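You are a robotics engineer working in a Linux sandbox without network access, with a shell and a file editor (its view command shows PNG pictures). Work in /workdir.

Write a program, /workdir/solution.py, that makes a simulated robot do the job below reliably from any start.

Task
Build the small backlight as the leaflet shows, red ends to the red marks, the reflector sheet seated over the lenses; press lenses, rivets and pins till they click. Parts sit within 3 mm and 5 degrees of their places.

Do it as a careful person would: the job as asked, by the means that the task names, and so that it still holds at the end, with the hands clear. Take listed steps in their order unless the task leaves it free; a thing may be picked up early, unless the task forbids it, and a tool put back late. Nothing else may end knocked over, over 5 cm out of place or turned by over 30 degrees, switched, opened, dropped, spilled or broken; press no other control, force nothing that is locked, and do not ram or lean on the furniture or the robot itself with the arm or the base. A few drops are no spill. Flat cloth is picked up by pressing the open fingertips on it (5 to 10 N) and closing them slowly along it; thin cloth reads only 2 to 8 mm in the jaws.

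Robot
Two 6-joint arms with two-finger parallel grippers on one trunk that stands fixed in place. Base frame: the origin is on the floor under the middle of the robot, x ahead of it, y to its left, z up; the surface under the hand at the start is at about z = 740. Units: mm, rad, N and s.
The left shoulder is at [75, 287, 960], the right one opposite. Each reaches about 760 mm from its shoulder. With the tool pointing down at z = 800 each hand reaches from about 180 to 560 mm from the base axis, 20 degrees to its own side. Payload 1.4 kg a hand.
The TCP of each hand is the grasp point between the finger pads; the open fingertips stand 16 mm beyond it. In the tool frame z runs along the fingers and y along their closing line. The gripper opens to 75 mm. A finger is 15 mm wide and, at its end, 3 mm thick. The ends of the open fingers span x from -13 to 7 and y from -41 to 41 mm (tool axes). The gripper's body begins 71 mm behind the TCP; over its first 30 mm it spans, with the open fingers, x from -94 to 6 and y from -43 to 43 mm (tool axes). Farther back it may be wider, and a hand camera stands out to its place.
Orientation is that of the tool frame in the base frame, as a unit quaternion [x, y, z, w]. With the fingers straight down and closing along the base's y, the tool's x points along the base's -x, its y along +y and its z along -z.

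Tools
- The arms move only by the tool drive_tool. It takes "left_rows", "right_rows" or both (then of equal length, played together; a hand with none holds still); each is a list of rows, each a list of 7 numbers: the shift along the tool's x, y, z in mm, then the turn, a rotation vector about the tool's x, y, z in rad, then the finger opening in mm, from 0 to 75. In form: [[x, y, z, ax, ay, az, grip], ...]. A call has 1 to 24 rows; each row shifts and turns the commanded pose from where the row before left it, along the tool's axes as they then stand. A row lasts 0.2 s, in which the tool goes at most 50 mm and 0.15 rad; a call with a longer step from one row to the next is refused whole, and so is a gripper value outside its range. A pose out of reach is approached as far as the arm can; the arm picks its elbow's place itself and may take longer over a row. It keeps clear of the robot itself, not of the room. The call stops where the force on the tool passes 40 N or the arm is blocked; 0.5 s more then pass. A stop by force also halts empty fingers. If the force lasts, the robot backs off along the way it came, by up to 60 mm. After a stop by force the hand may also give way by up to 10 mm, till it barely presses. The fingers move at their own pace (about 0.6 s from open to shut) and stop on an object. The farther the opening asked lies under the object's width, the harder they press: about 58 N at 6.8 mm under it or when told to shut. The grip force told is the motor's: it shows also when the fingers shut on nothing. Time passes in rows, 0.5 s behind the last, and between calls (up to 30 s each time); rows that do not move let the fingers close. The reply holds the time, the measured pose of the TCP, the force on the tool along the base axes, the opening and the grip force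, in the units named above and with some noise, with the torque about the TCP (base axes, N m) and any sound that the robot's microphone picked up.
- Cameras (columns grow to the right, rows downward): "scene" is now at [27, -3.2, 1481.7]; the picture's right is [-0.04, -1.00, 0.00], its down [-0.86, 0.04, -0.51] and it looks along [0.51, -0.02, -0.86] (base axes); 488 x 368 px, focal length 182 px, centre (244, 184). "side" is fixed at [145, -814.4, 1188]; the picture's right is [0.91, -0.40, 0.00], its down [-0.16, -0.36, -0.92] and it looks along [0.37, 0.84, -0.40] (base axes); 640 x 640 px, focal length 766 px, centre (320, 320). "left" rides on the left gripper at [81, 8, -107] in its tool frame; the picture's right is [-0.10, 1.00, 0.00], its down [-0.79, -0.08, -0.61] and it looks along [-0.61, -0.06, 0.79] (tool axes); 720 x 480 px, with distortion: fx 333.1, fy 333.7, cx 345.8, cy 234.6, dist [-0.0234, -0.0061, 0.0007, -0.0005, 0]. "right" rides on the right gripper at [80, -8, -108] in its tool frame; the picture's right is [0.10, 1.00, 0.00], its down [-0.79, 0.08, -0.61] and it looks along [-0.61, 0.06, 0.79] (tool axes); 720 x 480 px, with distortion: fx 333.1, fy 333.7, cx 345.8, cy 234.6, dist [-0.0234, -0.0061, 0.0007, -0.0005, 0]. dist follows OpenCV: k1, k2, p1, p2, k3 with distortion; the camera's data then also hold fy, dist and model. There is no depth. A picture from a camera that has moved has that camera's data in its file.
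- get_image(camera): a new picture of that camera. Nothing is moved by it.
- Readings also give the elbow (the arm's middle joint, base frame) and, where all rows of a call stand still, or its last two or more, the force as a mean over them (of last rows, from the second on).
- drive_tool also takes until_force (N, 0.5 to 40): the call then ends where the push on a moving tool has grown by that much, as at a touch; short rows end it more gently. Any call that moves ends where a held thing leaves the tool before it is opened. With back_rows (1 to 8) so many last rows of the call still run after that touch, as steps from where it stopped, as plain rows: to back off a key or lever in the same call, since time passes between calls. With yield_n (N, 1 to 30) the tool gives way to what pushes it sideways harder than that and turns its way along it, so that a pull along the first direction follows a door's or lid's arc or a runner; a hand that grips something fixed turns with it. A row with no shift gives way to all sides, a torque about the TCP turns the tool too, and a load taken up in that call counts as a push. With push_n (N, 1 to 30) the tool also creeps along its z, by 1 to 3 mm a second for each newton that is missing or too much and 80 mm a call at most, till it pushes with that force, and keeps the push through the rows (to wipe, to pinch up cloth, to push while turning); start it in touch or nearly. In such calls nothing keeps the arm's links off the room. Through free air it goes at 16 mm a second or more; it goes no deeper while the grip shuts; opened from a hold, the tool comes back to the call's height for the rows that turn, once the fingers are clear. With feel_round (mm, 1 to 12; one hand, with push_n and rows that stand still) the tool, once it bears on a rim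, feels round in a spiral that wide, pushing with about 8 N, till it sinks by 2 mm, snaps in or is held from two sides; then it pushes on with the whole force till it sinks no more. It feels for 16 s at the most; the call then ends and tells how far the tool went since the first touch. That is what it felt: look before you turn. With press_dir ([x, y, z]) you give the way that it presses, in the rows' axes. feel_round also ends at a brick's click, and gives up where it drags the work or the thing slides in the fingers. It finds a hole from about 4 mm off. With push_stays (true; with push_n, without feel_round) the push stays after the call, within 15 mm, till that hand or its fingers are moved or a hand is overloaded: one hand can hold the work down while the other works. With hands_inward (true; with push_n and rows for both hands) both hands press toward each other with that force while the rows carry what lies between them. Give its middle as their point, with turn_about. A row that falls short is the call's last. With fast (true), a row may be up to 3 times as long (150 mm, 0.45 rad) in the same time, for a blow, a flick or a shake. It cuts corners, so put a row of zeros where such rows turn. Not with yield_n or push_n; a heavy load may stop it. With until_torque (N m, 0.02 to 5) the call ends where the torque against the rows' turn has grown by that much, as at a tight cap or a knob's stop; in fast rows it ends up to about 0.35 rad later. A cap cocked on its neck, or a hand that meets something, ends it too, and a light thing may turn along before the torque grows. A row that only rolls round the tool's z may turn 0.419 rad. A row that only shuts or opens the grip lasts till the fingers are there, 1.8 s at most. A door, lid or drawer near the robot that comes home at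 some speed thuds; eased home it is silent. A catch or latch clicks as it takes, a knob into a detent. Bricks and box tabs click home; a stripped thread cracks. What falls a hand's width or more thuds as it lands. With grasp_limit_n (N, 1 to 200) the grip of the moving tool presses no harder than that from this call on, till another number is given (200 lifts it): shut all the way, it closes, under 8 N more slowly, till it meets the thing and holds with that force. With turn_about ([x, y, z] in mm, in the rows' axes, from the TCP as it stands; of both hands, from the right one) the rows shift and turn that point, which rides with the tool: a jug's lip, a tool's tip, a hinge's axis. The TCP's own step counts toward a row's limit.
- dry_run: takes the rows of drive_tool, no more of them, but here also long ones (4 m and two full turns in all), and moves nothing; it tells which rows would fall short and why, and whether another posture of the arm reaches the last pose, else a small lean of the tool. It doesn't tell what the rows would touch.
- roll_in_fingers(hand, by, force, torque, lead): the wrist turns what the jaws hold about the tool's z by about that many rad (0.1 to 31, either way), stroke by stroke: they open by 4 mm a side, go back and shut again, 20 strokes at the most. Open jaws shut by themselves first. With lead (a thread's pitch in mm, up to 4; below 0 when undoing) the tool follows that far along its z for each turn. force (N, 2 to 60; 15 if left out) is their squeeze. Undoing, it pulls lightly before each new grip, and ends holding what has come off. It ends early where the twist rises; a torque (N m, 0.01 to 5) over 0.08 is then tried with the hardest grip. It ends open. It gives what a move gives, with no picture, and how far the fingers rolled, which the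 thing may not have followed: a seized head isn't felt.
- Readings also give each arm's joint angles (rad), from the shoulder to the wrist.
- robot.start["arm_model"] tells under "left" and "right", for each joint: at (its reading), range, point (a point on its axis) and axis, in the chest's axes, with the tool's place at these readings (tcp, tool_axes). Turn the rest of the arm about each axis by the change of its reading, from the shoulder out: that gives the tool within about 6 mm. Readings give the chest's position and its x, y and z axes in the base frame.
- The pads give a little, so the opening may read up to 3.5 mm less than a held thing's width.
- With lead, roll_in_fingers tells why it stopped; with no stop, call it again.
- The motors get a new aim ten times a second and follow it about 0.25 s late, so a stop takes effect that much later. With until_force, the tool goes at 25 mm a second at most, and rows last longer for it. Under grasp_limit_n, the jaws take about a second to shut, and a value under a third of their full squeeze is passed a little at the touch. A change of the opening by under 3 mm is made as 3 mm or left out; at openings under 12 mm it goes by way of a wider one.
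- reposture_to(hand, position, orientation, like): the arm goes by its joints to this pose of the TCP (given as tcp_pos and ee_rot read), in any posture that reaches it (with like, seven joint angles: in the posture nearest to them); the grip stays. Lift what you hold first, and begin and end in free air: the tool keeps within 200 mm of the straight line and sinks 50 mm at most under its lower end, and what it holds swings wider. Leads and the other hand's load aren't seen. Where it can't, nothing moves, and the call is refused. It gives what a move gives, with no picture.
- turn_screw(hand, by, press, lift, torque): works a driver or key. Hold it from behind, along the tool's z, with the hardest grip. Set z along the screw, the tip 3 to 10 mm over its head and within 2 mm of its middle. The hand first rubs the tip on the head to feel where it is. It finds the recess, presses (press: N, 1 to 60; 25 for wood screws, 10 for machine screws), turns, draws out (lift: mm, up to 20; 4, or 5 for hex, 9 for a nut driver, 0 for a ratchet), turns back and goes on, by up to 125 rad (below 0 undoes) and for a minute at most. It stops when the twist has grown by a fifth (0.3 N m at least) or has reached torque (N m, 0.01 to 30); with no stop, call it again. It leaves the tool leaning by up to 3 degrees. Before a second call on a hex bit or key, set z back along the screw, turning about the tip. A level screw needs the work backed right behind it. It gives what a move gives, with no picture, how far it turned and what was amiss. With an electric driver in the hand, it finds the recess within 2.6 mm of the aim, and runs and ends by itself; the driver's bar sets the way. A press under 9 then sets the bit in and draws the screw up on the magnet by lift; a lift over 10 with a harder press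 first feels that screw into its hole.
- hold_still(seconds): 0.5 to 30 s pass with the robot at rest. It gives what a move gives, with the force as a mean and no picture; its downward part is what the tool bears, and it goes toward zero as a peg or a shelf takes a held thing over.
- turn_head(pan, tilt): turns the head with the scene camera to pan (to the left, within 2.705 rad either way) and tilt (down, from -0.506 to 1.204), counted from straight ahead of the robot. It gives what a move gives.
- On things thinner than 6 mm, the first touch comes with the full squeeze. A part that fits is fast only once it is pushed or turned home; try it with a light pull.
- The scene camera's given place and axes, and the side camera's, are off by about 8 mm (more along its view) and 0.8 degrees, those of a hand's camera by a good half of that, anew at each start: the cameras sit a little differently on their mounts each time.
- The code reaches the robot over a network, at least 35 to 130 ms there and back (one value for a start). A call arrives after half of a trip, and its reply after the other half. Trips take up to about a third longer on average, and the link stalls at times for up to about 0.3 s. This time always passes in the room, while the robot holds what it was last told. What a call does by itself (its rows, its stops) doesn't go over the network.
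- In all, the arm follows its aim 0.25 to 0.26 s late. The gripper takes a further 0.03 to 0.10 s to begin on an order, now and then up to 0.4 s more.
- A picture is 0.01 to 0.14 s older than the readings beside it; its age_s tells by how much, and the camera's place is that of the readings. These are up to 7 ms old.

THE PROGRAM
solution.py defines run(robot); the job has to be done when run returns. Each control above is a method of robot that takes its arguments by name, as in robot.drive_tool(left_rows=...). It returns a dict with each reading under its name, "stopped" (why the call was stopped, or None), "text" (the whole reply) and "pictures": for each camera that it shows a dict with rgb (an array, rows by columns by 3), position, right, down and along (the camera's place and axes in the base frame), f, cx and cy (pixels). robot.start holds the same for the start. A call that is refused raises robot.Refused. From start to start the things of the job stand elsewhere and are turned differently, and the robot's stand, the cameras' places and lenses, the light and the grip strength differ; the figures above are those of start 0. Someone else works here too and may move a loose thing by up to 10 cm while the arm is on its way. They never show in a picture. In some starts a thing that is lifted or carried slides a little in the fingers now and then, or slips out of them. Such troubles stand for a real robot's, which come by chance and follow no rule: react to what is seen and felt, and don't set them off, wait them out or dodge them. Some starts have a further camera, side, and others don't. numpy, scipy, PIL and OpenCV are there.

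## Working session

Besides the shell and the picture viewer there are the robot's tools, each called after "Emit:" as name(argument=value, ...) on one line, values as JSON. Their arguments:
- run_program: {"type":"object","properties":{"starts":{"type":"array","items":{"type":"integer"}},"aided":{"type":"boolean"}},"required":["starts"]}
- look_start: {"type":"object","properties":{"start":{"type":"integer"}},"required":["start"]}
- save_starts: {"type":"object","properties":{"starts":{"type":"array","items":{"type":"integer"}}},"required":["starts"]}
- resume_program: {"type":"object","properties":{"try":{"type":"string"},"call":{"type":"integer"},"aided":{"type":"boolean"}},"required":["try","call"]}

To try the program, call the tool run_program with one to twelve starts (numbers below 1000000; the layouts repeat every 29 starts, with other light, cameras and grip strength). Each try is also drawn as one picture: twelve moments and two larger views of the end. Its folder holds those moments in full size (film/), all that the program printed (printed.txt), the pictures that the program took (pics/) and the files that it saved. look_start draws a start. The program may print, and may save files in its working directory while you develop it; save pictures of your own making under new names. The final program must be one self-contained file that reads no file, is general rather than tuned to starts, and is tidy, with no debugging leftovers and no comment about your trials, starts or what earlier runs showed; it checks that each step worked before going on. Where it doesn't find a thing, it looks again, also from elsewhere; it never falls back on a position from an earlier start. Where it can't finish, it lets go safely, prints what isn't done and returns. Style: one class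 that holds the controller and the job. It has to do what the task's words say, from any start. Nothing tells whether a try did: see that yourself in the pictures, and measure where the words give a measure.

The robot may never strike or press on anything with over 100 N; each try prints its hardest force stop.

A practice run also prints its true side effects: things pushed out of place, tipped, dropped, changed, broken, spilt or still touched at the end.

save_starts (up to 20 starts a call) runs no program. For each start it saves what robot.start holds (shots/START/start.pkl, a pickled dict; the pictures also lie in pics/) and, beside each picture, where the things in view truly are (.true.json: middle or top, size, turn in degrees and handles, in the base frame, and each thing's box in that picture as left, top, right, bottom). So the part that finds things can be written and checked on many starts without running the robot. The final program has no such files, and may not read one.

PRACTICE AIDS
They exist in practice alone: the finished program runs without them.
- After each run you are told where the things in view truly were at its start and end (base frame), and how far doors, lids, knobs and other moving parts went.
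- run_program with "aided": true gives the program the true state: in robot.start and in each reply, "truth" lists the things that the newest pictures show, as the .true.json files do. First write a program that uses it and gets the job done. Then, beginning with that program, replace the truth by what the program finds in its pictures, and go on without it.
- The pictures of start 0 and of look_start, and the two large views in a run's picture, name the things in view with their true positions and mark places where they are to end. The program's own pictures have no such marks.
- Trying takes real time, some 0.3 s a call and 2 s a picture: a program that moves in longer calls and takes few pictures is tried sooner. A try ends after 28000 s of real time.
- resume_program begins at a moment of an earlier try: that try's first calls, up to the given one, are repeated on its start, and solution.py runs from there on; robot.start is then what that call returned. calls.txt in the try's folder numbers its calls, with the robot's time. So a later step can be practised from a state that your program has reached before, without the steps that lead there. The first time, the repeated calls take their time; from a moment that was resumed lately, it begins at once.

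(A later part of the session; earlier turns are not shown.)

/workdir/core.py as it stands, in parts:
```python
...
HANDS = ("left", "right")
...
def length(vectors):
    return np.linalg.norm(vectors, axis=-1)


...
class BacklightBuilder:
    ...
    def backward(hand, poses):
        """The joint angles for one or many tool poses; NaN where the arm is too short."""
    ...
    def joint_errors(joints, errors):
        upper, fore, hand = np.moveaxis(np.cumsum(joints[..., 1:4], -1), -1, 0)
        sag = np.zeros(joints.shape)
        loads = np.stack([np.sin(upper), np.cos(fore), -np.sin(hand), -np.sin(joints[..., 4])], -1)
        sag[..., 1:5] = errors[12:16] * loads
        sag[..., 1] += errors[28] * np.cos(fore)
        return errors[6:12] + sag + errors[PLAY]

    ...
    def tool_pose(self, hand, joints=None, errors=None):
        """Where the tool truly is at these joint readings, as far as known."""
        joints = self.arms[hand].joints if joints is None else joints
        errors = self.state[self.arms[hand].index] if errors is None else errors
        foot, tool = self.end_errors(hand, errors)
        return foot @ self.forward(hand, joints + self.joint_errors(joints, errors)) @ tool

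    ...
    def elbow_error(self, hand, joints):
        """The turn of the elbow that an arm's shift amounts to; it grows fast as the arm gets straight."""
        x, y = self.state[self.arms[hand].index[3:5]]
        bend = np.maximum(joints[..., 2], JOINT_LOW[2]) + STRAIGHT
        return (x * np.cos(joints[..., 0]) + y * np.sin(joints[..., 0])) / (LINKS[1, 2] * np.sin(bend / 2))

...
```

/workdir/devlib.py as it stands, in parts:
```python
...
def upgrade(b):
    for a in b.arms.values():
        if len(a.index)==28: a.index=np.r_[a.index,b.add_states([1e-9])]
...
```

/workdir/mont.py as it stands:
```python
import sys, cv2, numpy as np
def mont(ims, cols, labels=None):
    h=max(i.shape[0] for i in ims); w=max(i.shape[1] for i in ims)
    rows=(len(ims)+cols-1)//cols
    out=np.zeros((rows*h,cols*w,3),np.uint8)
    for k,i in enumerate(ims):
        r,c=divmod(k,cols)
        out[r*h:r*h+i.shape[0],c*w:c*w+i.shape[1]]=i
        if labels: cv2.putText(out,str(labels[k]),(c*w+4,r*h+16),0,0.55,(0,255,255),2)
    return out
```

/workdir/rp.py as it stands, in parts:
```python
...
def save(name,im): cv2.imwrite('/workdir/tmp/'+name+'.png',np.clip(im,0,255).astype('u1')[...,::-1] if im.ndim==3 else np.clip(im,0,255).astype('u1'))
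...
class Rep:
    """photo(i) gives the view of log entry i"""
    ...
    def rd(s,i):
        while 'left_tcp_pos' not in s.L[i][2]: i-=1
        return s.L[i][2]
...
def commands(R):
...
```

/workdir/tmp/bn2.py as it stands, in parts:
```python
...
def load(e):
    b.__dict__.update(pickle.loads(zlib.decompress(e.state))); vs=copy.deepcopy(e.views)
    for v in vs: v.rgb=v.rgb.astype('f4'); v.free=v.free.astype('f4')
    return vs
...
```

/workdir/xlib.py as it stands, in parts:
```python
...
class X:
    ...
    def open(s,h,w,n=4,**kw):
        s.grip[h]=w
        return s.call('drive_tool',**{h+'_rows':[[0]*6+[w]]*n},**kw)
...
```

```bash
cd /workdir && cat runs/054_start1003/printed.txt; head -5 runs/054_start1003/calls.txt; wc -l runs/054_start1003/calls.txt; sed -n 140,220p src/00_head*; cat src/10_kin*
```

```text
Setback: the sheet has slipped
Setback: the rivet did not come into the jaws
Setback: stopped in row 7 (left hand): the force on the tool passed its limit at 45 N (the readings are from after the stop); the commanded pose is now the measured one
Setback: stopped in row 1 (left hand): the force on the tool passed its limit at 171 N (the readings are from after the stop); the commanded pose is now the measured one
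Setback: stopped in row 7 (left hand): the force on the tool passed its limit at 54 N (the readings are from after the stop); the commanded pose is now the measured one
Setback: stopped in row 4 (left hand): the force on the tool passed its limit at 40 N (the readings are from after the stop); the commanded pose is now the measured one
Setback: stopped in row 1 (left hand): the force on the tool passed its limit at 100 N (the readings are from after the stop); the commanded pose is now the measured one
Setback: stopped in row 1 (left hand): the force on the tool passed its limit at 40 N (the readings are from after the stop); the commanded pose is now the measured one
Setback: stopped in row 7 (left hand): the force on the tool passed its limit at 51 N (the readings are from after the stop); the commanded pose is now the measured one
Setback: stopped in row 2 (left hand): the force on the tool passed its limit at 52 N (the readings are from after the stop); the commanded pose is now the measured one
Setback: stopped in row 1 (left hand): the force on the tool passed its limit at 40 N (the readings are from after the stop); the commanded pose is now the measured one
The backlight is built.
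1 4.5 s drive_tool
2 7.5 s drive_tool
3 7.5 s get_image
4 15.0 s drive_tool
5 15.0 s get_image
800 runs/054_start1003/calls.txt
}
RED_BAND = np.array([(x, y, 3.0) for x in (-119, -117) for y in (-4, 0, 4)])
TRAYS = ("pan", "sheet", "board")
HALF_SIZE = {"pan": (184, 109), "board": (165, 102), "sheet": (174, 99), "strip": (135, 9)}

# How they look from afar: their material, the height of their rim, and the cells that gaps in them span.
LOOKS = {"pan": ("grey", 37, 1), "board": ("wood", 12, 17), "sheet": ("white", 26, 1), "strip": ("white", 15, 1)}

# Profiles of the round parts: radius and height of each ring, from below.
PROFILES = {
    "lens": np.array([(9.5, 0), (9.5, 1.5), (9, 3), (9, 6.3), (8.3, 7.6), (6, 9)]),
    "rivet": np.array([(0.7, 0), (2, 3), (2, 9), (7, 9), (7, 16.5), (5.5, 18)]),
    "pin": np.array([(1.2, 0), (2.8, 3.5), (2.8, 9), (7, 9), (7, 18), (3.2, 18), (0.7, 34)]),
}

# The middle of their thick part, and the tilts in degrees at which they can rest.
MIDDLE = {"lens": 4.5, "rivet": 13.5, "pin": 13.5}
TILTS = {"lens": (0,), "rivet": (0, 55, 73, 90, 180), "pin": (0, 90)}

# How they show: the contrast of a clear edge, how much a yellow tint counts toward it, how well their
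# outline has to fit at least, the head start of the upright posture, and the materials that they never look like.
SHOWING = {
    "lens": Record(edge=0.035, tint=0, fit=0.36, start=-0.04, never=("black", "table", "wood", "red")),
    "rivet": Record(edge=0.12, tint=0, fit=0.29, start=0.06, never=("light",)),
    "pin": Record(edge=0.12, tint=12, fit=0.29, start=0.06, never=("black", "table")),
}
CORE = 3.0 * np.vstack([np.eye(3), -np.eye(3)])

# How parts are handled, in the leaflet's order: their width in the jaws, the opening to go
# round them and to let go, the squeeze, the height of the fingers' lowest corner on them,
# how far above their seat they are lined up and let go, and the hardest push on them.
HANDLING = {
    "strip": Record(width=17, around=30, loose=23, squeeze=30, low=0.4, above=12.5, drop=2.5, push=7),
    "lens": Record(width=17.4, around=32, loose=27, squeeze=50, low=2.2, above=5, drop=0, push=22),
    "sheet": Record(width=0, around=14, loose=6, squeeze=25, low=0.0, above=13, drop=9, push=0),
    "rivet": Record(width=12.5, around=26, loose=23, squeeze=50, low=11.5, above=12, drop=0, push=22),
    "pin": Record(width=12.5, around=26, loose=23, squeeze=50, low=11.5, above=12, drop=0, push=22),
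}

# The opening of empty fingers, how far they go over the sheet's wall, how far the arm yields
# to a newton, and how much lower the fingers go on a part that is raised off its ground.
IDLE_OPENING = 20.0
SHEET_BITE = 14.0
GIVE = 0.22
DEEPER = 2.2

# The costs of putting a part down on its way and of a stop with no known way on,
# and how many failures in a row end the job.
RELAY_COST = 6.0
DEAD_END = 1000.0
MOST_FAILURES = 14

# The map of how high things stand: its corner, its cell and its number of cells.
MAP_CORNER = np.array([50.0, -750.0])
MAP_CELL = 2.0
MAP_SHAPE = (500, 850)
MAP_CELLS = (np.moveaxis(np.indices(MAP_SHAPE), 0, -1) + 0.5) * MAP_CELL + MAP_CORNER
MAP_REACH = np.linalg.norm(np.abs(MAP_CELLS) - SHOULDER["left"][:2], axis=-1)
TABLE_AND_STAND = np.where(np.all(np.abs(MAP_CELLS) < (170, 425), -1), 900, TABLE).astype(np.float32)

# Raised when a step has not worked; the job then looks again and goes on from what it finds.
Setback = RuntimeError


def shift(x=0.0, y=0.0, z=0.0):
    pose = np.eye(4)
    pose[:3, 3] = x, y, z
    return pose


def turn(x=0.0, y=0.0, z=0.0):
    pose = np.eye(4)
    pose[:3, :3] = cv2.Rodrigues(np.array([x, y, z], float))[0]
    return pose


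def turn_of(pose):
    """The rotation vector of a pose."""
    rotation = pose[:3, :3]
    sine = (rotation - rotation.T)[[2, 0, 1], [1, 2, 0]] / 2
    size = np.linalg.norm(sine)
    # ------------------------------------------------------------ kinematics

    @staticmethod
    def forward(hand, joints):
        pose = shift(*SHOULDER[hand])
        for axis, angle, link in zip(JOINT_AXES, joints, LINKS):
            pose[:3, :3] = pose[:3, :3] @ cv2.Rodrigues(axis * angle)[0]
            pose[:3, 3] += pose[:3, :3] @ link
        pose[:3, [0, 2]] *= -1
        return pose

    @staticmethod
    def backward(hand, poses):
        """The joint angles for one or many tool poses; NaN where the arm is too short."""
        across, closing, along, tcp = np.moveaxis(poses[..., :3, :], -1, 0)
        x, y, z = np.moveaxis(tcp + LINKS[5, 2] * along + LINKS[5, 0] * across - SHOULDER[hand], -1, 0)
        swing = np.arctan2(y, x)

        def aside(axis):
            return axis[..., 1] * np.cos(swing) - axis[..., 0] * np.sin(swing)

        pitch = np.arctan2(-along[..., 0] * np.cos(swing) - along[..., 1] * np.sin(swing), -along[..., 2])
        out = np.hypot(x, y) - LINKS[0, 0] - LINKS[3, 2] * np.sin(pitch)
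        up = z - LINKS[3, 2] * np.cos(pitch)
        upper, fore = length(LINKS[1:3])
        cosine = (out ** 2 + up ** 2 - upper ** 2 - fore ** 2) / (2 * upper * fore)
        bend = np.arccos(np.where(np.abs(cosine) <= 1, cosine, np.nan))
        shoulder = np.arctan2(out, up) - np.arctan2(fore * np.sin(bend), upper + fore * cosine)
        elbow = bend - STRAIGHT
        return np.stack([swing, shoulder, elbow, pitch - shoulder - elbow, np.arcsin(np.clip(-aside(along), -1, 1)),
                         np.arctan2(aside(across), aside(closing))], -1)

    @staticmethod
    def joint_errors(joints, errors):
        upper, fore, hand = np.moveaxis(np.cumsum(joints[..., 1:4], -1), -1, 0)
        sag = np.zeros(joints.shape)
        loads = np.stack([np.sin(upper), np.cos(fore), -np.sin(hand), -np.sin(joints[..., 4])], -1)
        sag[..., 1:5] = errors[12:16] * loads
        sag[..., 1] += errors[28] * np.cos(fore)
        return errors[6:12] + sag + errors[PLAY]

    @staticmethod
    def end_errors(hand, errors):
        foot = shift(*(SHOULDER[hand] + errors[3:6])) @ turn(*errors[:3]) @ shift(*-SHOULDER[hand])
        return foot, shift(*errors[19:22]) @ turn(*errors[16:19])

    def tool_pose(self, hand, joints=None, errors=None):
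        """Where the tool truly is at these joint readings, as far as known."""
        joints = self.arms[hand].joints if joints is None else joints
        errors = self.state[self.arms[hand].index] if errors is None else errors
        foot, tool = self.end_errors(hand, errors)
        return foot @ self.forward(hand, joints + self.joint_errors(joints, errors)) @ tool

    def joints_for(self, hand, poses):
        """The joint readings at which the tool truly has these poses; NaN out of reach."""
        errors = self.state[self.arms[hand].index]
        foot, tool = self.end_errors(hand, errors)
        true = self.backward(hand, inverse(foot) @ poses @ inverse(tool))
        joints = true - self.joint_errors(true - errors[6:12], errors)
        return np.where(np.all(self.joint_room(hand, joints) > 0, -1, keepdims=True), joints, np.nan)

    def elbow_error(self, hand, joints):
        """The turn of the elbow that an arm's shift amounts to; it grows fast as the arm gets straight."""
        x, y = self.state[self.arms[hand].index[3:5]]
        bend = np.maximum(joints[..., 2], JOINT_LOW[2]) + STRAIGHT
        return (x * np.cos(joints[..., 0]) + y * np.sin(joints[..., 0])) / (LINKS[1, 2] * np.sin(bend / 2))

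    def joint_room(self, hand, joints):
        """How far each joint is from the ends of its useful range."""
        room = np.minimum(joints - JOINT_LOW, JOINT_HIGH - joints)
        sound = 1 - np.abs(self.elbow_error(hand, joints)) / MOST_ELBOW_ERROR
        room[..., 2] = np.minimum(room[..., 2], sound * (joints[..., 2] + STRAIGHT))
        return room
```

```bash
cd /workdir && ls runs/054_start1003/film | head -50; ls runs/054_start1003/pics | wc -l; ls runs/055*; cat runs/055*/printed.txt | cut -c1-220 | head -60
```

```text
00_0s.png
01_36s.png
02_76s.png
03_172s.png
04_247s.png
05_343s.png
06_479s.png
07_655s.png
08_803s.png
09_981s.png
10_1145s.png
11_1282s.png
362
calls.txt
dev.txt
film
film.png
log.pkl
pics
printed.txt
solution.py
```

View /workdir/runs/054_start1003/film.png

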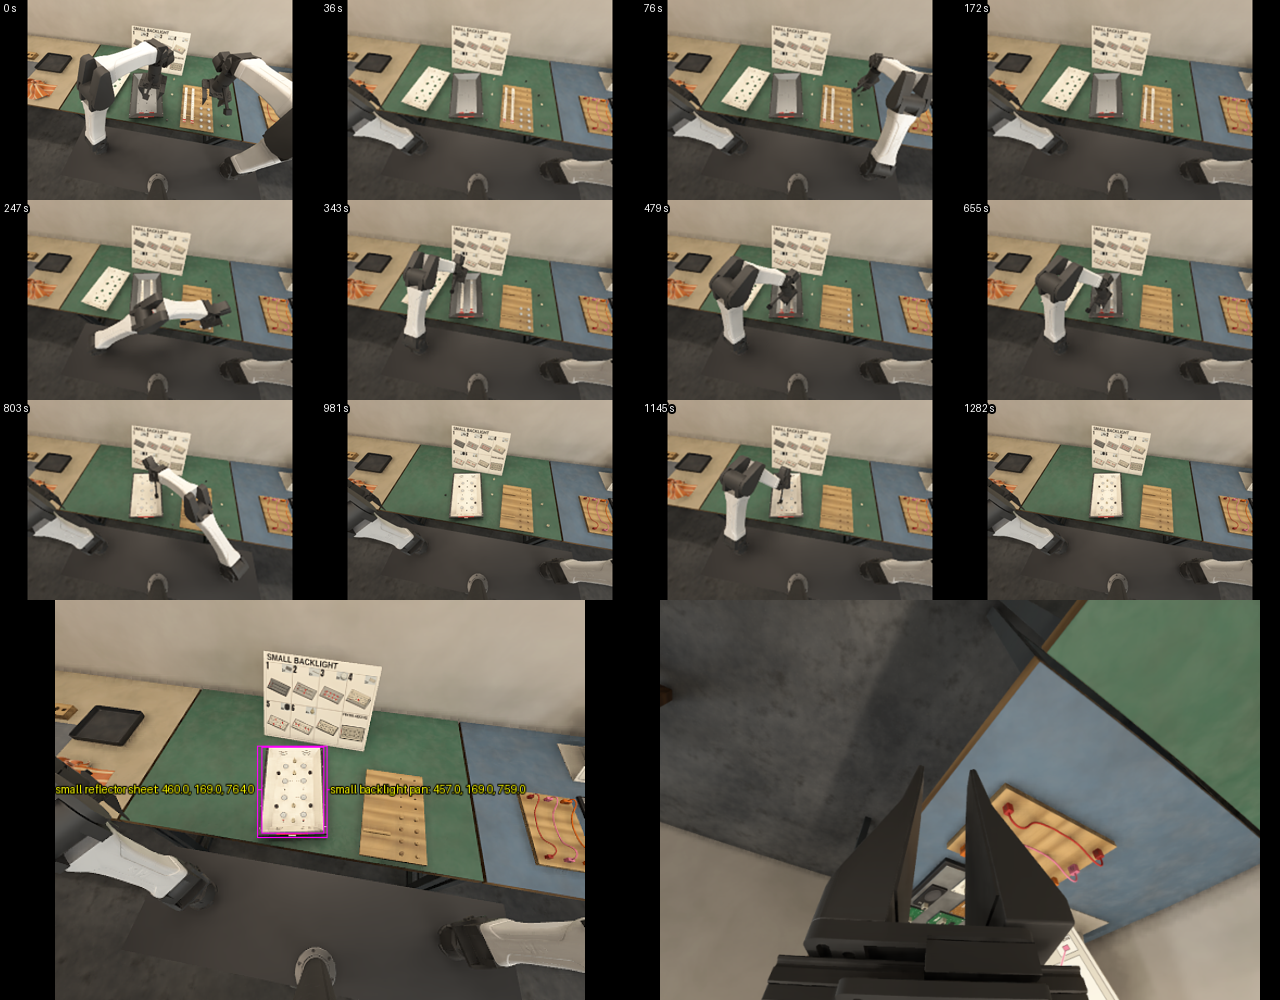

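```bash
cd /workdir && cut -c1-200 runs/055*/dev.txt | tail -50; ls -t tmp/*.py | head -3; cat $(ls -t tmp/t_*.py | head -1) | tail -50; ls runs/054_start1003/pics | sed -n '/^5[6-9]/p;/^6[0-4]/p' | tr '\n' ' '
```

```text
[0 0s] T [439.73 340.75 762.78] [ 0.22  1.19 -0.58 -0.21  0.44  0.71] [ 0.22  1.26 -0.59 -0.28  0.44  0.71] [-2.5  -1.53 -1.12 -3.1  -1.53 -2.06] [ 2.5   2.05  1.48 -0.04  1.53  2.06]
[2 4s] hover [418.69 336.4  779.11] 772.8 F [-2.81 -1.09 -0.91] w 13.0
[3 5s] down [417.9 335.8 778.1] 770.8 F [-2.34 -1.44 -0.54] w 13.0
[4 6s] down [415.1 335.7 776.1] 768.8 F [ 0.29 -1.05 -1.21] w 13.0
[5 8s] down [414.9  335.2  775.09] 766.8 F [-4.87 -1.97 -0.13] w 13.0
[6 9s] down [413.3 335.3 774.5] 764.8 F [-0.99 -0.8  -0.48] w 13.0
[7 10s] down [412.51 335.1  772.89] 762.8 F [-2.17 -1.24 -0.36] w 13.0
[8 11s] down [411.  333.9 771.7] 760.8 F [-1.4  -1.    0.15] w 13.0
[9 12s] down [408.7 333.6 770. ] 758.8 F [-2.64 -1.02 -0.77] w 13.0
[10 13s] down [407.7 333.4 769. ] 756.8 F [-1.22 -0.87  0.06] w 13.0
[11 14s] down [406.  332.9 767.9] 754.8 F [-3.69 -1.55  0.59] w 13.0
[12 16s] down [404.3  332.3  766.59] 752.8 F [-0.23 -0.31  0.08] w 13.0
[13 17s] down [404.5  332.2  764.99] 750.8 F [-4.34 -1.44  0.13] w 13.0
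[14 18s] down [402.51 331.61 763.89] 748.8 F [-3.18 -0.75 -0.25] w 13.0
[15 19s] down [401.21 331.3  762.71] 746.8 F [-1.02 -0.29  0.67] w 13.0
[16 20s] down [399.3  330.8  761.59] 744.8 F [ 0.88  0.34 -0.09] w 13.0
[17 21s] down [398.8 331.1 760.4] 742.8 F [-2.22 -1.06  1.08] w 13.0
[18 23s] down [397.9  331.29 759.3 ] 740.8 F [-0.58 -0.41  0.44] w 13.0
[19 24s] down [395.2 330.4 757.8] 738.8 F [ 1.45  0.67 -0.37] w 13.0
[20 25s] down [394.91 330.4  757.4 ] 736.8 F [-0.36 -0.31  0.59] w 13.0
[21 26s] down [393.8 329.7 756. ] 734.8 F [-0.93  0.01  0.69] w 13.0
[22 27s] down [392.4 329.8 754.4] 732.8 F [-0.77 -0.13  1.19] w 13.0
[23 28s] down [391.4 329.4 752.5] 730.8 F [-2.13 -0.51  1.23] w 13.0
[24 30s] down [391.11 329.79 751.2 ] 728.8 F [-0.79 -0.46  0.93] w 13.0
[25 31s] down [390.7 329.3 748.8] 726.8 F [-1.45 -0.34  1.51] w 13.0
[26 32s] down [390.7  329.59 747.01] 724.8 F [-0.67  0.33  2.09] w 13.0
[27 33s] down [390.59 329.2  746.61] 722.8 F [1.14 0.42 3.67] w 12.8
[29 35s] at 4 [390.8 329.2 748.8] 726.8 F [-2.21 -0.76  1.51] w 13.0
[30 36s] opened [390.6 328.1 750.1] 726.8 F [-0.24 -0.14  2.82] w 22.8
[31 38s] risen [407.6  332.5  767.69] 757.8 F [-1.84 -0.97 -2.12] w 22.9
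[33 40s] at 2 [391.51 329.   747.1 ] 724.8 F [-1.28 -0.69  2.1 ] w 13.0
[34 41s] opened [390.5  326.19 749.8 ] 724.8 F [4.37 0.98 3.3 ] w 22.7
[35 43s] risen [406.11 331.29 768.2 ] 757.8 F [-0.63 -0.67 -2.18] w 22.9
[37 46s] at 0 [391.3  328.5  746.59] 722.8 F [1.17 0.04 4.33] w 12.8
[38 46s] opened [390.69 325.5  749.  ] 722.8 F [-4.1  -0.96  7.27] w 22.3
[39 48s] risen [409.5 332.1 767. ] 757.8 F [-2.95 -1.46 -0.93] w 22.8
[41 51s] at -2 [391.3  327.9  746.11] 720.8 F [6.95 3.13 6.86] w 12.6
[42 52s] opened [390.7  325.   748.51] 720.8 F [1.16 1.13 9.59] w 22.0
[43 53s] risen [409.01 331.6  766.8 ] 757.8 F [-0.65 -0.65 -2.73] w 22.6
[43 53s] real 52 cpu 1
tmp/t_jam.py
tmp/a64.py
tmp/e64.py
def run(robot):
    r=Spy(robot)
    b=r.b=BacklightBuilder(r); h='left'; a=b.arms[h]
    cam=np.eye(4); R_=np.array([0.3998,0.7355,-0.547]); A=np.array([0.3475,-0.6739,-0.6521]); cam[:3,:3]=np.array([R_,np.cross(A,R_),A]).T; cam[:3,3]=394.3,430.7,851.2
    u,_,vt=np.linalg.svd(cam[:3,:3]); cam[:3,:3]=u@vt
    T=cam@inverse(a.mount); r.say('T',T[:3,3],b.backward(h,T),b.backward(h,shift(z=-35)@T),JOINT_LOW,JOINT_HIGH)
    def st(t): r.say(t,b.forward(h,a.joints)[:3,3],a.command[2,3].round(1),'F',a.force,'w',a.width)
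    try:
        a.grip=12.5
        q=b.backward(h,shift(z=80)@T)
        b.drive(h,[b.forward(h,k) for k in b.sweep(h,a.joints,q)]); b.drive(h,[shift(z=10)@T],pace=14); st('hover')
        f0=a.force[2]; z=10
        while z>-60:
            z-=2; b.drive(h,[shift(z=z)@T],pace=14); st('down')
            if a.force[2]-f0>3: break
        for extra in (4,2,0,-2):
            a.grip=12.5; b.drive(h,[shift(z=z+15)@T],pace=14); b.drive(h,[shift(z=z+extra)@T],pace=14); st(f'at {extra}')
            b.set_grip(h,23); st('opened')
            if b.reading['stopped']: break
            b.drive(h,[shift(z=z+35)@T],pace=14); st('risen')
    except Exception: r.say(traceback.format_exc())
    r.save()
562_left.json 562_left.png 564_left.json 564_left.png 569_left.json 569_left.png 571_left.json 571_left.png 582_right.json 582_right.png 585_right.json 585_right.png 590_right.json 590_right.png 592_right.json 592_right.png 604_left.json 604_left.png 606_left.json 606_left.png 610_left.json 610_left.png 613_left.json 613_left.png 631_scene.json 631_scene.png 633_left.json 633_left.png 635_left.json 635_left.png 637_left.json 637_left.png 639_left.json 639_left.png 641_left.json 641_left.png 643_left.json 643_left.png 645_left.json 645_left.png 649_left.json 649_left.png 
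```

```bash
cd /workdir && sed -n 1,60p rp.py && cat > tmp/a65.py <<'E'
import pickle,glob,numpy as np
np.set_printoptions(precision=3,suppress=True,linewidth=200)
from rp import *
L=pickle.load(open(glob.glob('runs/055*/log.pkl')[0],'rb'))
print(type(L),len(L))
e=L[3] if isinstance(L,list) else L
print(e.keys() if isinstance(e,dict) else [type(x) for x in e])
E
PYTHONPATH=.:$PYTHONPATH python3 tmp/a65.py
```

```text
"""offline replay helpers"""
import zlib, pickle, numpy as np, cv2, importlib, subprocess, sys, glob
subprocess.run('cat /workdir/src/*.py > /workdir/core.py',shell=True)
from core import *
from mont import mont
exec(open('/workdir/devlib.py').read())
np.set_printoptions(precision=2,suppress=True,linewidth=200)
def save(name,im): cv2.imwrite('/workdir/tmp/'+name+'.png',np.clip(im,0,255).astype('u1')[...,::-1] if im.ndim==3 else np.clip(im,0,255).astype('u1'))
def dec(o):
    o=dict(o); o['pictures']={c:{**p,'rgb':cv2.imdecode(p['rgb'],1) if p['rgb'].ndim<3 else p['rgb']} for c,p in o.get('pictures',{}).items()}; return o
class Rep:
    """photo(i) gives the view of log entry i"""
    def __init__(s,run):
        s.L=load_log(glob.glob(f'/workdir/runs/{run}')[0].split('/')[-1]); s.start=s.L[0][2]
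        if len(s.start.get('pictures',{}))<3: s.start=pickle.load(open('/workdir/shots/0/start.pkl','rb'))
        s.b=BacklightBuilder(s)
        s.pics=[i for i,e in enumerate(s.L) if e[0]=='get_image' and e[1]['camera'] in HANDS]
    def get_image(s,camera): return dec(s.L[s.i][2])
    def rd(s,i):
        while 'left_tcp_pos' not in s.L[i][2]: i-=1
        return s.L[i][2]
    def photo(s,i,state=False):
        s.i=i
        if state: s.b.__dict__.update(pickle.loads(zlib.decompress(s.L[i][3]) if s.L[i][3][0]==120 else s.L[i][3])); s.b.covariance=s.b.covariance.astype(float); upgrade(s.b)
        s.b.read(s.rd(i)); v=s.b.photo(s.L[i][1]['camera']); v.i=i; return v
def truth_of(R):
    T={}
    for e in R.L:
        for t in e[2].get('truth') or []:
            k=(*t['centre'],t['yaw'])
            if k not in T.setdefault(t['name'].split()[-1],[]): T[t['name'].split()[-1]].append(k)
    return T
def tru(R,i,k):
    return [(t["centre"],t["yaw"],t["tilt"],t["foot_top_z"]) for t in R.L[i][2].get("truth",[]) if k in t["name"]]
def seed(R,spread=15):
    b=R.b; T=truth_of(R); o=Record()
    x,y,z,a=T['pan'][0]; o.pan=b.add_thing('pan',shift(x,y,TABLE)@turn(z=a*DEG),spread*ON_THE_LEVEL)
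    x,y,z,a=T['sheet'][0]; o.sheet=b.add_thing('sheet',shift(x,y,TABLE)@turn(z=a*DEG),spread*ON_THE_LEVEL)
    x,y,z,a=max(T['strip'],key=lambda t:t[1]); o.board=b.add_thing('board',shift(x,y,TABLE)@turn(z=a*DEG)@shift(y=-82),spread*ON_THE_LEVEL)
    o.strips=[b.add_thing('strip',shift(*p),ON_THE_LEVEL,o.board) for p in STRIP_RESTS]
    return o,T
def commands(R):
    b=R.b; c={}; out=[]; b.read(R.start)
    for h in HANDS: c[h]=b.forward(h,b.arms[h].joints)
    q0={h:b.arms[h].joints for h in HANDS}
    for i,e in enumerate(R.L):
        if e[0]!='drive_tool': continue
        b.read(e[2])
        for h in HANDS:
            if h+'_rows' not in e[1]: continue
            c0=b.backward(h,c[h])
            for r in e[1][h+'_rows']: c[h]=c[h]@shift(*r[:3])@turn(*r[3:6])
            q=b.arms[h].joints; out.append(Record(i=i,h=h,q=q,q0=q0[h],c=b.backward(h,c[h]),c0=c0,n=len(e[1][h+'_rows']),rd=e[2])); q0[h]=q
            if e[2]['stopped']: c[h]=b.forward(h,q)
    return out
def spy_absorb(b):
    rec=[]
    def absorb(view,thing,points,pixels,*a):
        l=BacklightBuilder.absorb(b,view,thing,points,pixels,*a); rec.append((thing,np.array(points),np.array(pixels),l)); return l
    b.absorb=absorb; return rec
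<class 'tuple'> 4
[<class 'str'>, <class 'NoneType'>, <class 'dict'>, <class 'NoneType'>]
```

```bash
cd /workdir && cat > tmp/a65.py <<'E'
from rp import *
np.set_printoptions(precision=3,suppress=True,linewidth=200)
R=Rep('055*'); b=R.b
for c in commands(R)[:30:2]:
    print(c.i,'cmd',c.c,'read-cmd',c.q-c.c,'tcp',c.rd['left_tcp_pos'],c.rd['left_elbow'])
print(R.L[2][2]['text'][:900]); print(R.L[20][2]['text'][:900])
E
PYTHONPATH=.:$PYTHONPATH python3 tmp/a65.py; grep -n -A22 "def read" src/*.py | cut -c1-150; for k in 604 606 610 613; do cat runs/054_start1003/pics/${k}_left.json | tr -d ' \n' | cut -c1-230; echo; done; sed -n 605,632p runs/054_start1003/calls.txt
```

```text
1 cmd [ 0.224  1.068 -0.674 -0.002  0.438  0.706] read-cmd [-0.025 -0.05   0.068 -0.202 -0.019 -0.048] tcp [470.9, 338.8, 831.3] [300.0, 348.2, 1099.1]
3 cmd [ 0.246  1.16  -0.528 -0.056  0.447  0.753] read-cmd [-0.023 -0.046  0.057 -0.143 -0.01  -0.044] tcp [417.9, 335.8, 778.1] [311.0, 356.9, 1076.0]
5 cmd [ 0.246  1.165 -0.521 -0.068  0.447  0.753] read-cmd [-0.023 -0.045  0.058 -0.133 -0.01  -0.044] tcp [414.9, 335.2, 775.1] [311.0, 357.2, 1075.0]
7 cmd [ 0.246  1.17  -0.514 -0.079  0.447  0.752] read-cmd [-0.021 -0.045  0.055 -0.121 -0.01  -0.043] tcp [412.5, 335.1, 772.9] [311.9, 357.8, 1074.1]
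9 cmd [ 0.246  1.175 -0.507 -0.091  0.447  0.752] read-cmd [-0.022 -0.044  0.059 -0.109 -0.01  -0.043] tcp [408.7, 333.6, 770.0] [312.0, 357.1, 1072.0]
11 cmd [ 0.246  1.181 -0.501 -0.103  0.447  0.752] read-cmd [-0.022 -0.045  0.059 -0.098 -0.01  -0.043] tcp [406.0, 332.9, 767.9] [312.8, 356.9, 1071.0]
13 cmd [ 0.245  1.186 -0.496 -0.114  0.447  0.752] read-cmd [-0.023 -0.042  0.054 -0.088 -0.009 -0.043] tcp [404.5, 332.2, 765.0] [313.9, 357.1, 1069.0]
15 cmd [ 0.245  1.192 -0.49  -0.125  0.448  0.752] read-cmd [-0.023 -0.043  0.057 -0.077 -0.01  -0.043] tcp [401.2, 331.3, 762.7] [314.2, 356.9, 1068.0]
17 cmd [ 0.245  1.198 -0.485 -0.136  0.448  0.751] read-cmd [-0.022 -0.043  0.056 -0.066 -0.01  -0.042] tcp [398.8, 331.1, 760.4] [315.1, 357.9, 1067.1]
19 cmd [ 0.245  1.204 -0.481 -0.147  0.448  0.751] read-cmd [-0.022 -0.043  0.06  -0.056 -0.01  -0.042] tcp [395.2, 330.4, 757.8] [316.0, 358.0, 1065.2]
21 cmd [ 0.245  1.211 -0.477 -0.158  0.448  0.751] read-cmd [-0.022 -0.045  0.058 -0.046 -0.01  -0.042] tcp [393.8, 329.7, 756.0] [316.0, 357.8, 1064.1]
23 cmd [ 0.244  1.217 -0.473 -0.169  0.448  0.751] read-cmd [-0.021 -0.043  0.058 -0.039 -0.01  -0.042] tcp [391.4, 329.4, 752.5] [317.1, 358.0, 1062.0]
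25 cmd [ 0.244  1.224 -0.469 -0.179  0.448  0.751] read-cmd [-0.021 -0.042  0.057 -0.037 -0.01  -0.042] tcp [390.7, 329.3, 748.8] [318.2, 358.0, 1060.1]
27 cmd [ 0.244  1.231 -0.466 -0.189  0.448  0.75 ] read-cmd [-0.021 -0.044  0.053 -0.031 -0.01  -0.041] tcp [390.6, 329.2, 746.6] [318.0, 358.9, 1058.9]
29 cmd [ 0.244  1.224 -0.469 -0.179  0.448  0.751] read-cmd [-0.021 -0.042  0.057 -0.038 -0.01  -0.042] tcp [390.8, 329.2, 748.8] [318.0, 358.0, 1060.1]
time_s: 4.1
left_tcp_pos: [418.7, 336.4, 779.1]
left_ee_rot: [0.182, 0.936, -0.285, -0.096]
left_wrist_force: [-2.5, -1.3, -0.2]
left_mean force: [-2.81, -1.09, -0.91]
left_wrist_torque: [0.18, -0.66, 0.01]
left_width: 13.0
left_grip_force: 0.1
left_joint angles: [-0.225, 1.11, 0.0, 1.1, 1.372, 1.134, -0.709]
left_elbow: [309.8, 357.1, 1077.0]
right_tcp_pos: [337.1, -205.3, 965.5]
right_ee_rot: [-0.001, 1.0, 0.001, -0.002]
right_wrist_force: [-0.7, 0.1, 0.6]
right_mean force: [-0.02, -0.41, 0.27]
right_wrist_torque: [0.01, 0.02, 0.01]
right_width: 75.0
right_grip_force: 0.0
right_joint angles: [0.286, 0.243, 0.0, 1.611, 1.29, 1.569, 0.284]
right_elbow: [139.9, -276.1, 1216.0]
left joints allow a turn about the tool's z of: [1.222, -2.793]
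chest position: [0.0, -0.0, 960.2]
chest axes: [[1.0, 0.0, 0.0], [0.0, 1.0, 0.0], [0.0, 0.0, 1.0]]
head pan, tilt: [0.175, 1.066]
time_s: 24.9
left_tcp_pos: [394.9, 330.4, 757.4]
left_ee_rot: [0.17, 0.927, -0.303, -0.138]
left_wrist_force: [0.6, 0.0, 0.8]
left_mean force: [-0.36, -0.31, 0.59]
left_wrist_torque: [0.06, -0.04, 0.0]
left_width: 13.0
left_grip_force: 0.1
left_joint angles: [-0.223, 1.162, 0.0, 1.15, 1.367, 1.133, -0.709]
left_elbow: [316.0, 358.0, 1065.2]
right_tcp_pos: [337.1, -205.3, 965.5]
right_ee_rot: [-0.001, 1.0, 0.001, -0.002]
right_wrist_force: [-0.5, 0.3, -1.0]
right_mean force: [-0.26, -0.17, -0.11]
right_wrist_torque: [-0.03, 0.01, -0.02]
right_width: 75.0
right_grip_force: 0.0
right_joint angles: [0.286, 0.243, 0.0, 1.611, 1.29, 1.569, 0.284]
right_elbow: [139.9, -276.1, 1216.0]
left joints allow a turn about the tool's z of: [1.222, -2.793]
chest position: [0.0, -0.0, 960.2]
chest axes: [[1.0, 0.0, 0.0], [0.0, 1.0, 0.0], [0.0, 0.0, 1.0]]
head pan, tilt: [0.175, 1.066]
src/00_head.py:284:    def read(self, reply):
src/00_head.py-285-        """Takes in a reply. The joint readings are refined by the finer reading of the TCP."""
src/00_head.py-286-        self.reading = reply
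src/00_head.py-287-        for hand, arm in self.arms.items():
src/00_head.py-288-            joints = JOINT_SIGN[hand] * (np.delete(reply[hand + "_joint angles"], 2) - JOINT_ZERO)
src/00_head.py-289-            tcp, jacobian = slopes(lambda q: self.forward(hand, q)[:3, 3], joints)
src/00_head.py-290-            gap = np.array(reply[hand + "_tcp_pos"]) - tcp
src/00_head.py-291-            arm.joints = joints + jacobian.T @ np.linalg.solve(jacobian @ jacobian.T + 3000 * np.eye(3), gap)
src/00_head.py-292-            arm.width = reply[hand + "_width"]
src/00_head.py-293-            arm.force = np.array(reply.get(hand + "_mean force", reply[hand + "_wrist_force"]))
src/00_head.py-294-
{"position":[239.8,85.1,839.5],"right":[0.9882,0.0986,0.1167],"down":[-0.1265,0.0993,0.987],"along":[0.0858,-0.9901,0.1105],"f":333.1,"cx":345.8,"cy":234.6,"fy":333.7,"dist":[-0.0234,-0.0061,0.0007,-0.0005,0],"model":"radial","age

{"position":[238.7,86.4,776.4],"right":[0.9895,0.0875,0.1143],"down":[-0.1228,0.0998,0.9874],"along":[0.075,-0.9911,0.1095],"f":333.1,"cx":345.8,"cy":234.6,"fy":333.7,"dist":[-0.0234,-0.0061,0.0007,-0.0005,0],"model":"radial","age

{"position":[242.0,85.6,815.2],"right":[0.9886,0.0897,0.121],"down":[-0.1298,0.101,0.9864],"along":[0.0764,-0.9908,0.1115],"f":333.1,"cx":345.8,"cy":234.6,"fy":333.7,"dist":[-0.0234,-0.0061,0.0007,-0.0005,0],"model":"radial","age_

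{"position":[394.3,430.7,851.2],"right":[0.3998,0.7355,-0.547],"down":[0.8482,-0.0707,0.5249],"along":[0.3475,-0.6739,-0.6521],"f":333.1,"cx":345.8,"cy":234.6,"fy":333.7,"dist":[-0.0234,-0.0061,0.0007,-0.0005,0],"model":"radial","

605 1023.1 s drive_tool
606 1024.2 s drive_tool
607 1025.0 s drive_tool
608 1025.9 s drive_tool
609 1027.5 s drive_tool
610 1033.2 s drive_tool
611 1037.6 s drive_tool
612 1037.7 s get_image
613 1039.8 s drive_tool
614 1039.9 s get_image
615 1041.4 s drive_tool
616 1042.5 s drive_tool
617 1044.1 s drive_tool
618 1047.2 s drive_tool
619 1047.2 s get_image
620 1049.3 s drive_tool
621 1049.4 s get_image
622 1050.8 s drive_tool
623 1052.0 s drive_tool
624 1053.1 s drive_tool
625 1054.2 s drive_tool
626 1055.3 s drive_tool
627 1056.3 s drive_tool
628 1057.4 s drive_tool
629 1058.4 s drive_tool
630 1059.3 s drive_tool
631 1060.9 s drive_tool
632 1066.5 s drive_tool
```

```bash
cd /workdir && cat > tmp/a66.py <<'E'
from rp import *
np.set_printoptions(precision=3,suppress=True,linewidth=200)
rows=[]
for run in sorted(glob.glob('runs/052_*')+glob.glob('runs/050_*')):
    try: R=Rep(run.split('/')[-1])
    except Exception as e: print(run,e); continue
    b=R.b; C=commands(R); i=R.pics[-1]
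    b.__dict__.update(pickle.loads(zlib.decompress(R.L[i][3]))); upgrade(b)
    oor=[c.i for c in C if 'out of reach' in c.rd['text']]
    print(run,[np.degrees(b.state[b.arms[h].index][9:12]).round(1) for h in HANDS],'oor',oor[:5])
    for c in C:
        if oor and c.i>=oor[0] or np.isnan(c.c).any(): continue
        e=b.joint_errors(c.c,b.state[b.arms[c.h].index]); t=c.c+e; t[3]+=b.elbow_error(c.h,c.c)/2
        rows.append(np.r_[t,c.q-c.c,length(np.array(c.rd[c.h+'_wrist_force'])),c.c,int(run[-3:]),c.i])
A=np.array(rows); np.save('tmp/lim.npy',A)
for j,lo,hi in ((3,-np.pi,0),(4,-np.pi/2,np.pi/2),(5,-2.094,2.094)):
    for name,over,s in (('hi',A[:,j]-hi,1),('lo',lo-A[:,j],-1)):
        for a,z in ((-.2,-.1),(-.1,-.06),(-.06,-.03),(-.03,0),(0,.03),(.03,.06),(.06,1)):
            m=(over>a)&(over<=z)&(A[:,12]<10)
            if m.any(): print(j,name,(a,z),m.sum(),np.percentile(s*A[m,6+j],[5,50,95]))
E
time PYTHONPATH=.:$PYTHONPATH python3 tmp/a66.py
```

```text
runs/050_start319 [array([-3.4, -1. ,  3.2]), array([ 3. ,  0.8, -1.2])] oor []
runs/050_start321 [array([-1.2,  0.3,  1. ]), array([ 0.5, -2.9,  2.2])] oor []
runs/050_start324 [array([-1.3,  1. ,  1. ]), array([ 2. ,  1.5, -4.3])] oor []
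runs/050_start326 [array([2. , 1.2, 1.3]), array([ 2.6, -0.1, -1.9])] oor []
runs/050_start328 [array([-5.9, -0.1, -1.4]), array([ 1.3, -0.9, -4. ])] oor []
runs/050_start330 [array([-1.4, -0. ,  2. ]), array([-0.3, -0.4,  1.5])] oor []
runs/050_start332 [array([-3.1, -1.7, -1.4]), array([-2.5,  1.1, -1.2])] oor []
runs/050_start333 [array([ 2.8, -1.1, -1.9]), array([-0.4,  1. ,  0.4])] oor []
runs/050_start335 [array([-0.7, -0.8,  0.7]), array([-0.5,  2.4, -1.7])] oor []
runs/050_start340 [array([ 2.9, -2.7,  3. ]), array([ 1.7,  0.9, -0.4])] oor []
runs/050_start344 [array([ 1.4, -0.3,  0.7]), array([-3.2,  0.8, -0.4])] oor []
runs/050_start345 [array([ 0.4, -1.2, -2.3]), array([-0.1,  1. ,  0.3])] oor []
runs/052_start349 [array([ 2.6, -0.2,  1.9]), array([ 0.7, -0.5,  0.4])] oor []
runs/052_start351 [array([ 3.5, -1.3, -1.7]), array([-1.8,  0.6, -1.1])] oor []
runs/052_start354 [array([ 4.2,  0.2, -0.2]), array([-3.1, -3. , -0.2])] oor []
runs/052_start356 [array([ 0.6,  1.3, -1.8]), array([ 0.4, -1.9,  1.2])] oor []
runs/052_start357 [array([-5.9, -0.1, -1.3]), array([ 1.3, -0.9, -4. ])] oor []
runs/052_start358 [array([-2.6, -0.2, -0.9]), array([ 1. , -1.9, -1.4])] oor []
runs/052_start360 [array([ 0.5,  0. , -2.5]), array([3.2, 1.3, 1.3])] oor []
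runs/052_start361 [array([-3.1, -1.9, -1.7]), array([-2.4,  1. , -1.3])] oor []
runs/052_start363 [array([-0.9,  0. ,  1. ]), array([ 5.6, -0.7,  3.8])] oor []
runs/052_start372 [array([-1.7, -0.3, -1.8]), array([ 0.1,  1.2, -1.7])] oor []
runs/052_start373 [array([ 1.5, -0.3,  0.4]), array([-3.1,  0.9, -0.2])] oor []
runs/052_start374 [array([ 0.5, -1.2, -2.5]), array([-0.2,  0.9,  0.5])] oor []
3 hi (-0.2, -0.1) 249 [-0.012 -0.002  0.007]
3 hi (-0.1, -0.06) 11 [-0.005 -0.002  0.003]
5 lo (-0.2, -0.1) 13 [0.002 0.004 0.011]
real	0m28.490s
user	0m26.273s
sys	0m2.055s
```

```bash
cd /workdir && cat > tmp/a67.py <<'E'
from rp import *
import os
np.set_printoptions(precision=3,suppress=True,linewidth=200)
runs=[r for r in sorted(glob.glob('runs/0[3-5]*_start*')) if int(r.split('start')[-1].split('_')[0])%29==17 and os.path.exists(r+'/log.pkl')]
print(runs)
for run in runs[:-1][-2:]:
    R=Rep(run.split('/')[-1]); b=R.b; i=R.pics[-1]
    b.__dict__.update(pickle.loads(zlib.decompress(R.L[i][3]))); upgrade(b)
    e=b.state[b.arms['left'].index]; print(e[3:6],np.degrees(e[6:16]))
    for q in ([0.225,1.11,-0.47,-0.199,0.437,0.709],[0.223,1.162,-0.42,-0.204,0.438,0.709]):
        q=np.array(q); print(q+b.joint_errors(q,e), b.elbow_error('left',q), b.backward('left',b.tool_pose('left',q)))
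E
time PYTHONPATH=.:$PYTHONPATH python3 tmp/a67.py
```

```text
['runs/032_start162', 'runs/033_start191', 'runs/035_start220', 'runs/036_start249', 'runs/055_start1003']
[26.78  -2.907 -5.853] [-0.374  1.066 -0.5    7.117 -1.979 -0.718  0.177  0.015  0.423  0.605]
[ 0.222  1.134 -0.478 -0.078  0.398  0.698] 0.23115046238182563 [ 0.203  1.258 -0.749  0.041  0.406  0.679]
[ 0.22   1.186 -0.428 -0.083  0.399  0.698] 0.21942833943143014 [ 0.201  1.299 -0.684  0.032  0.408  0.68 ]
[26.472 -4.132 -6.624] [-0.41   0.878 -0.664  7.221 -2.031 -0.669 -0.025  0.119  0.67   0.634]
[ 0.217  1.132 -0.48  -0.078  0.397  0.698] 0.22594214125527054 [ 0.199  1.257 -0.75   0.041  0.406  0.679]
[ 0.215  1.183 -0.43  -0.084  0.398  0.698] 0.21450694184686747 [ 0.196  1.298 -0.686  0.032  0.409  0.68 ]
real	0m0.849s
user	0m0.827s
sys	0m0.175s
```

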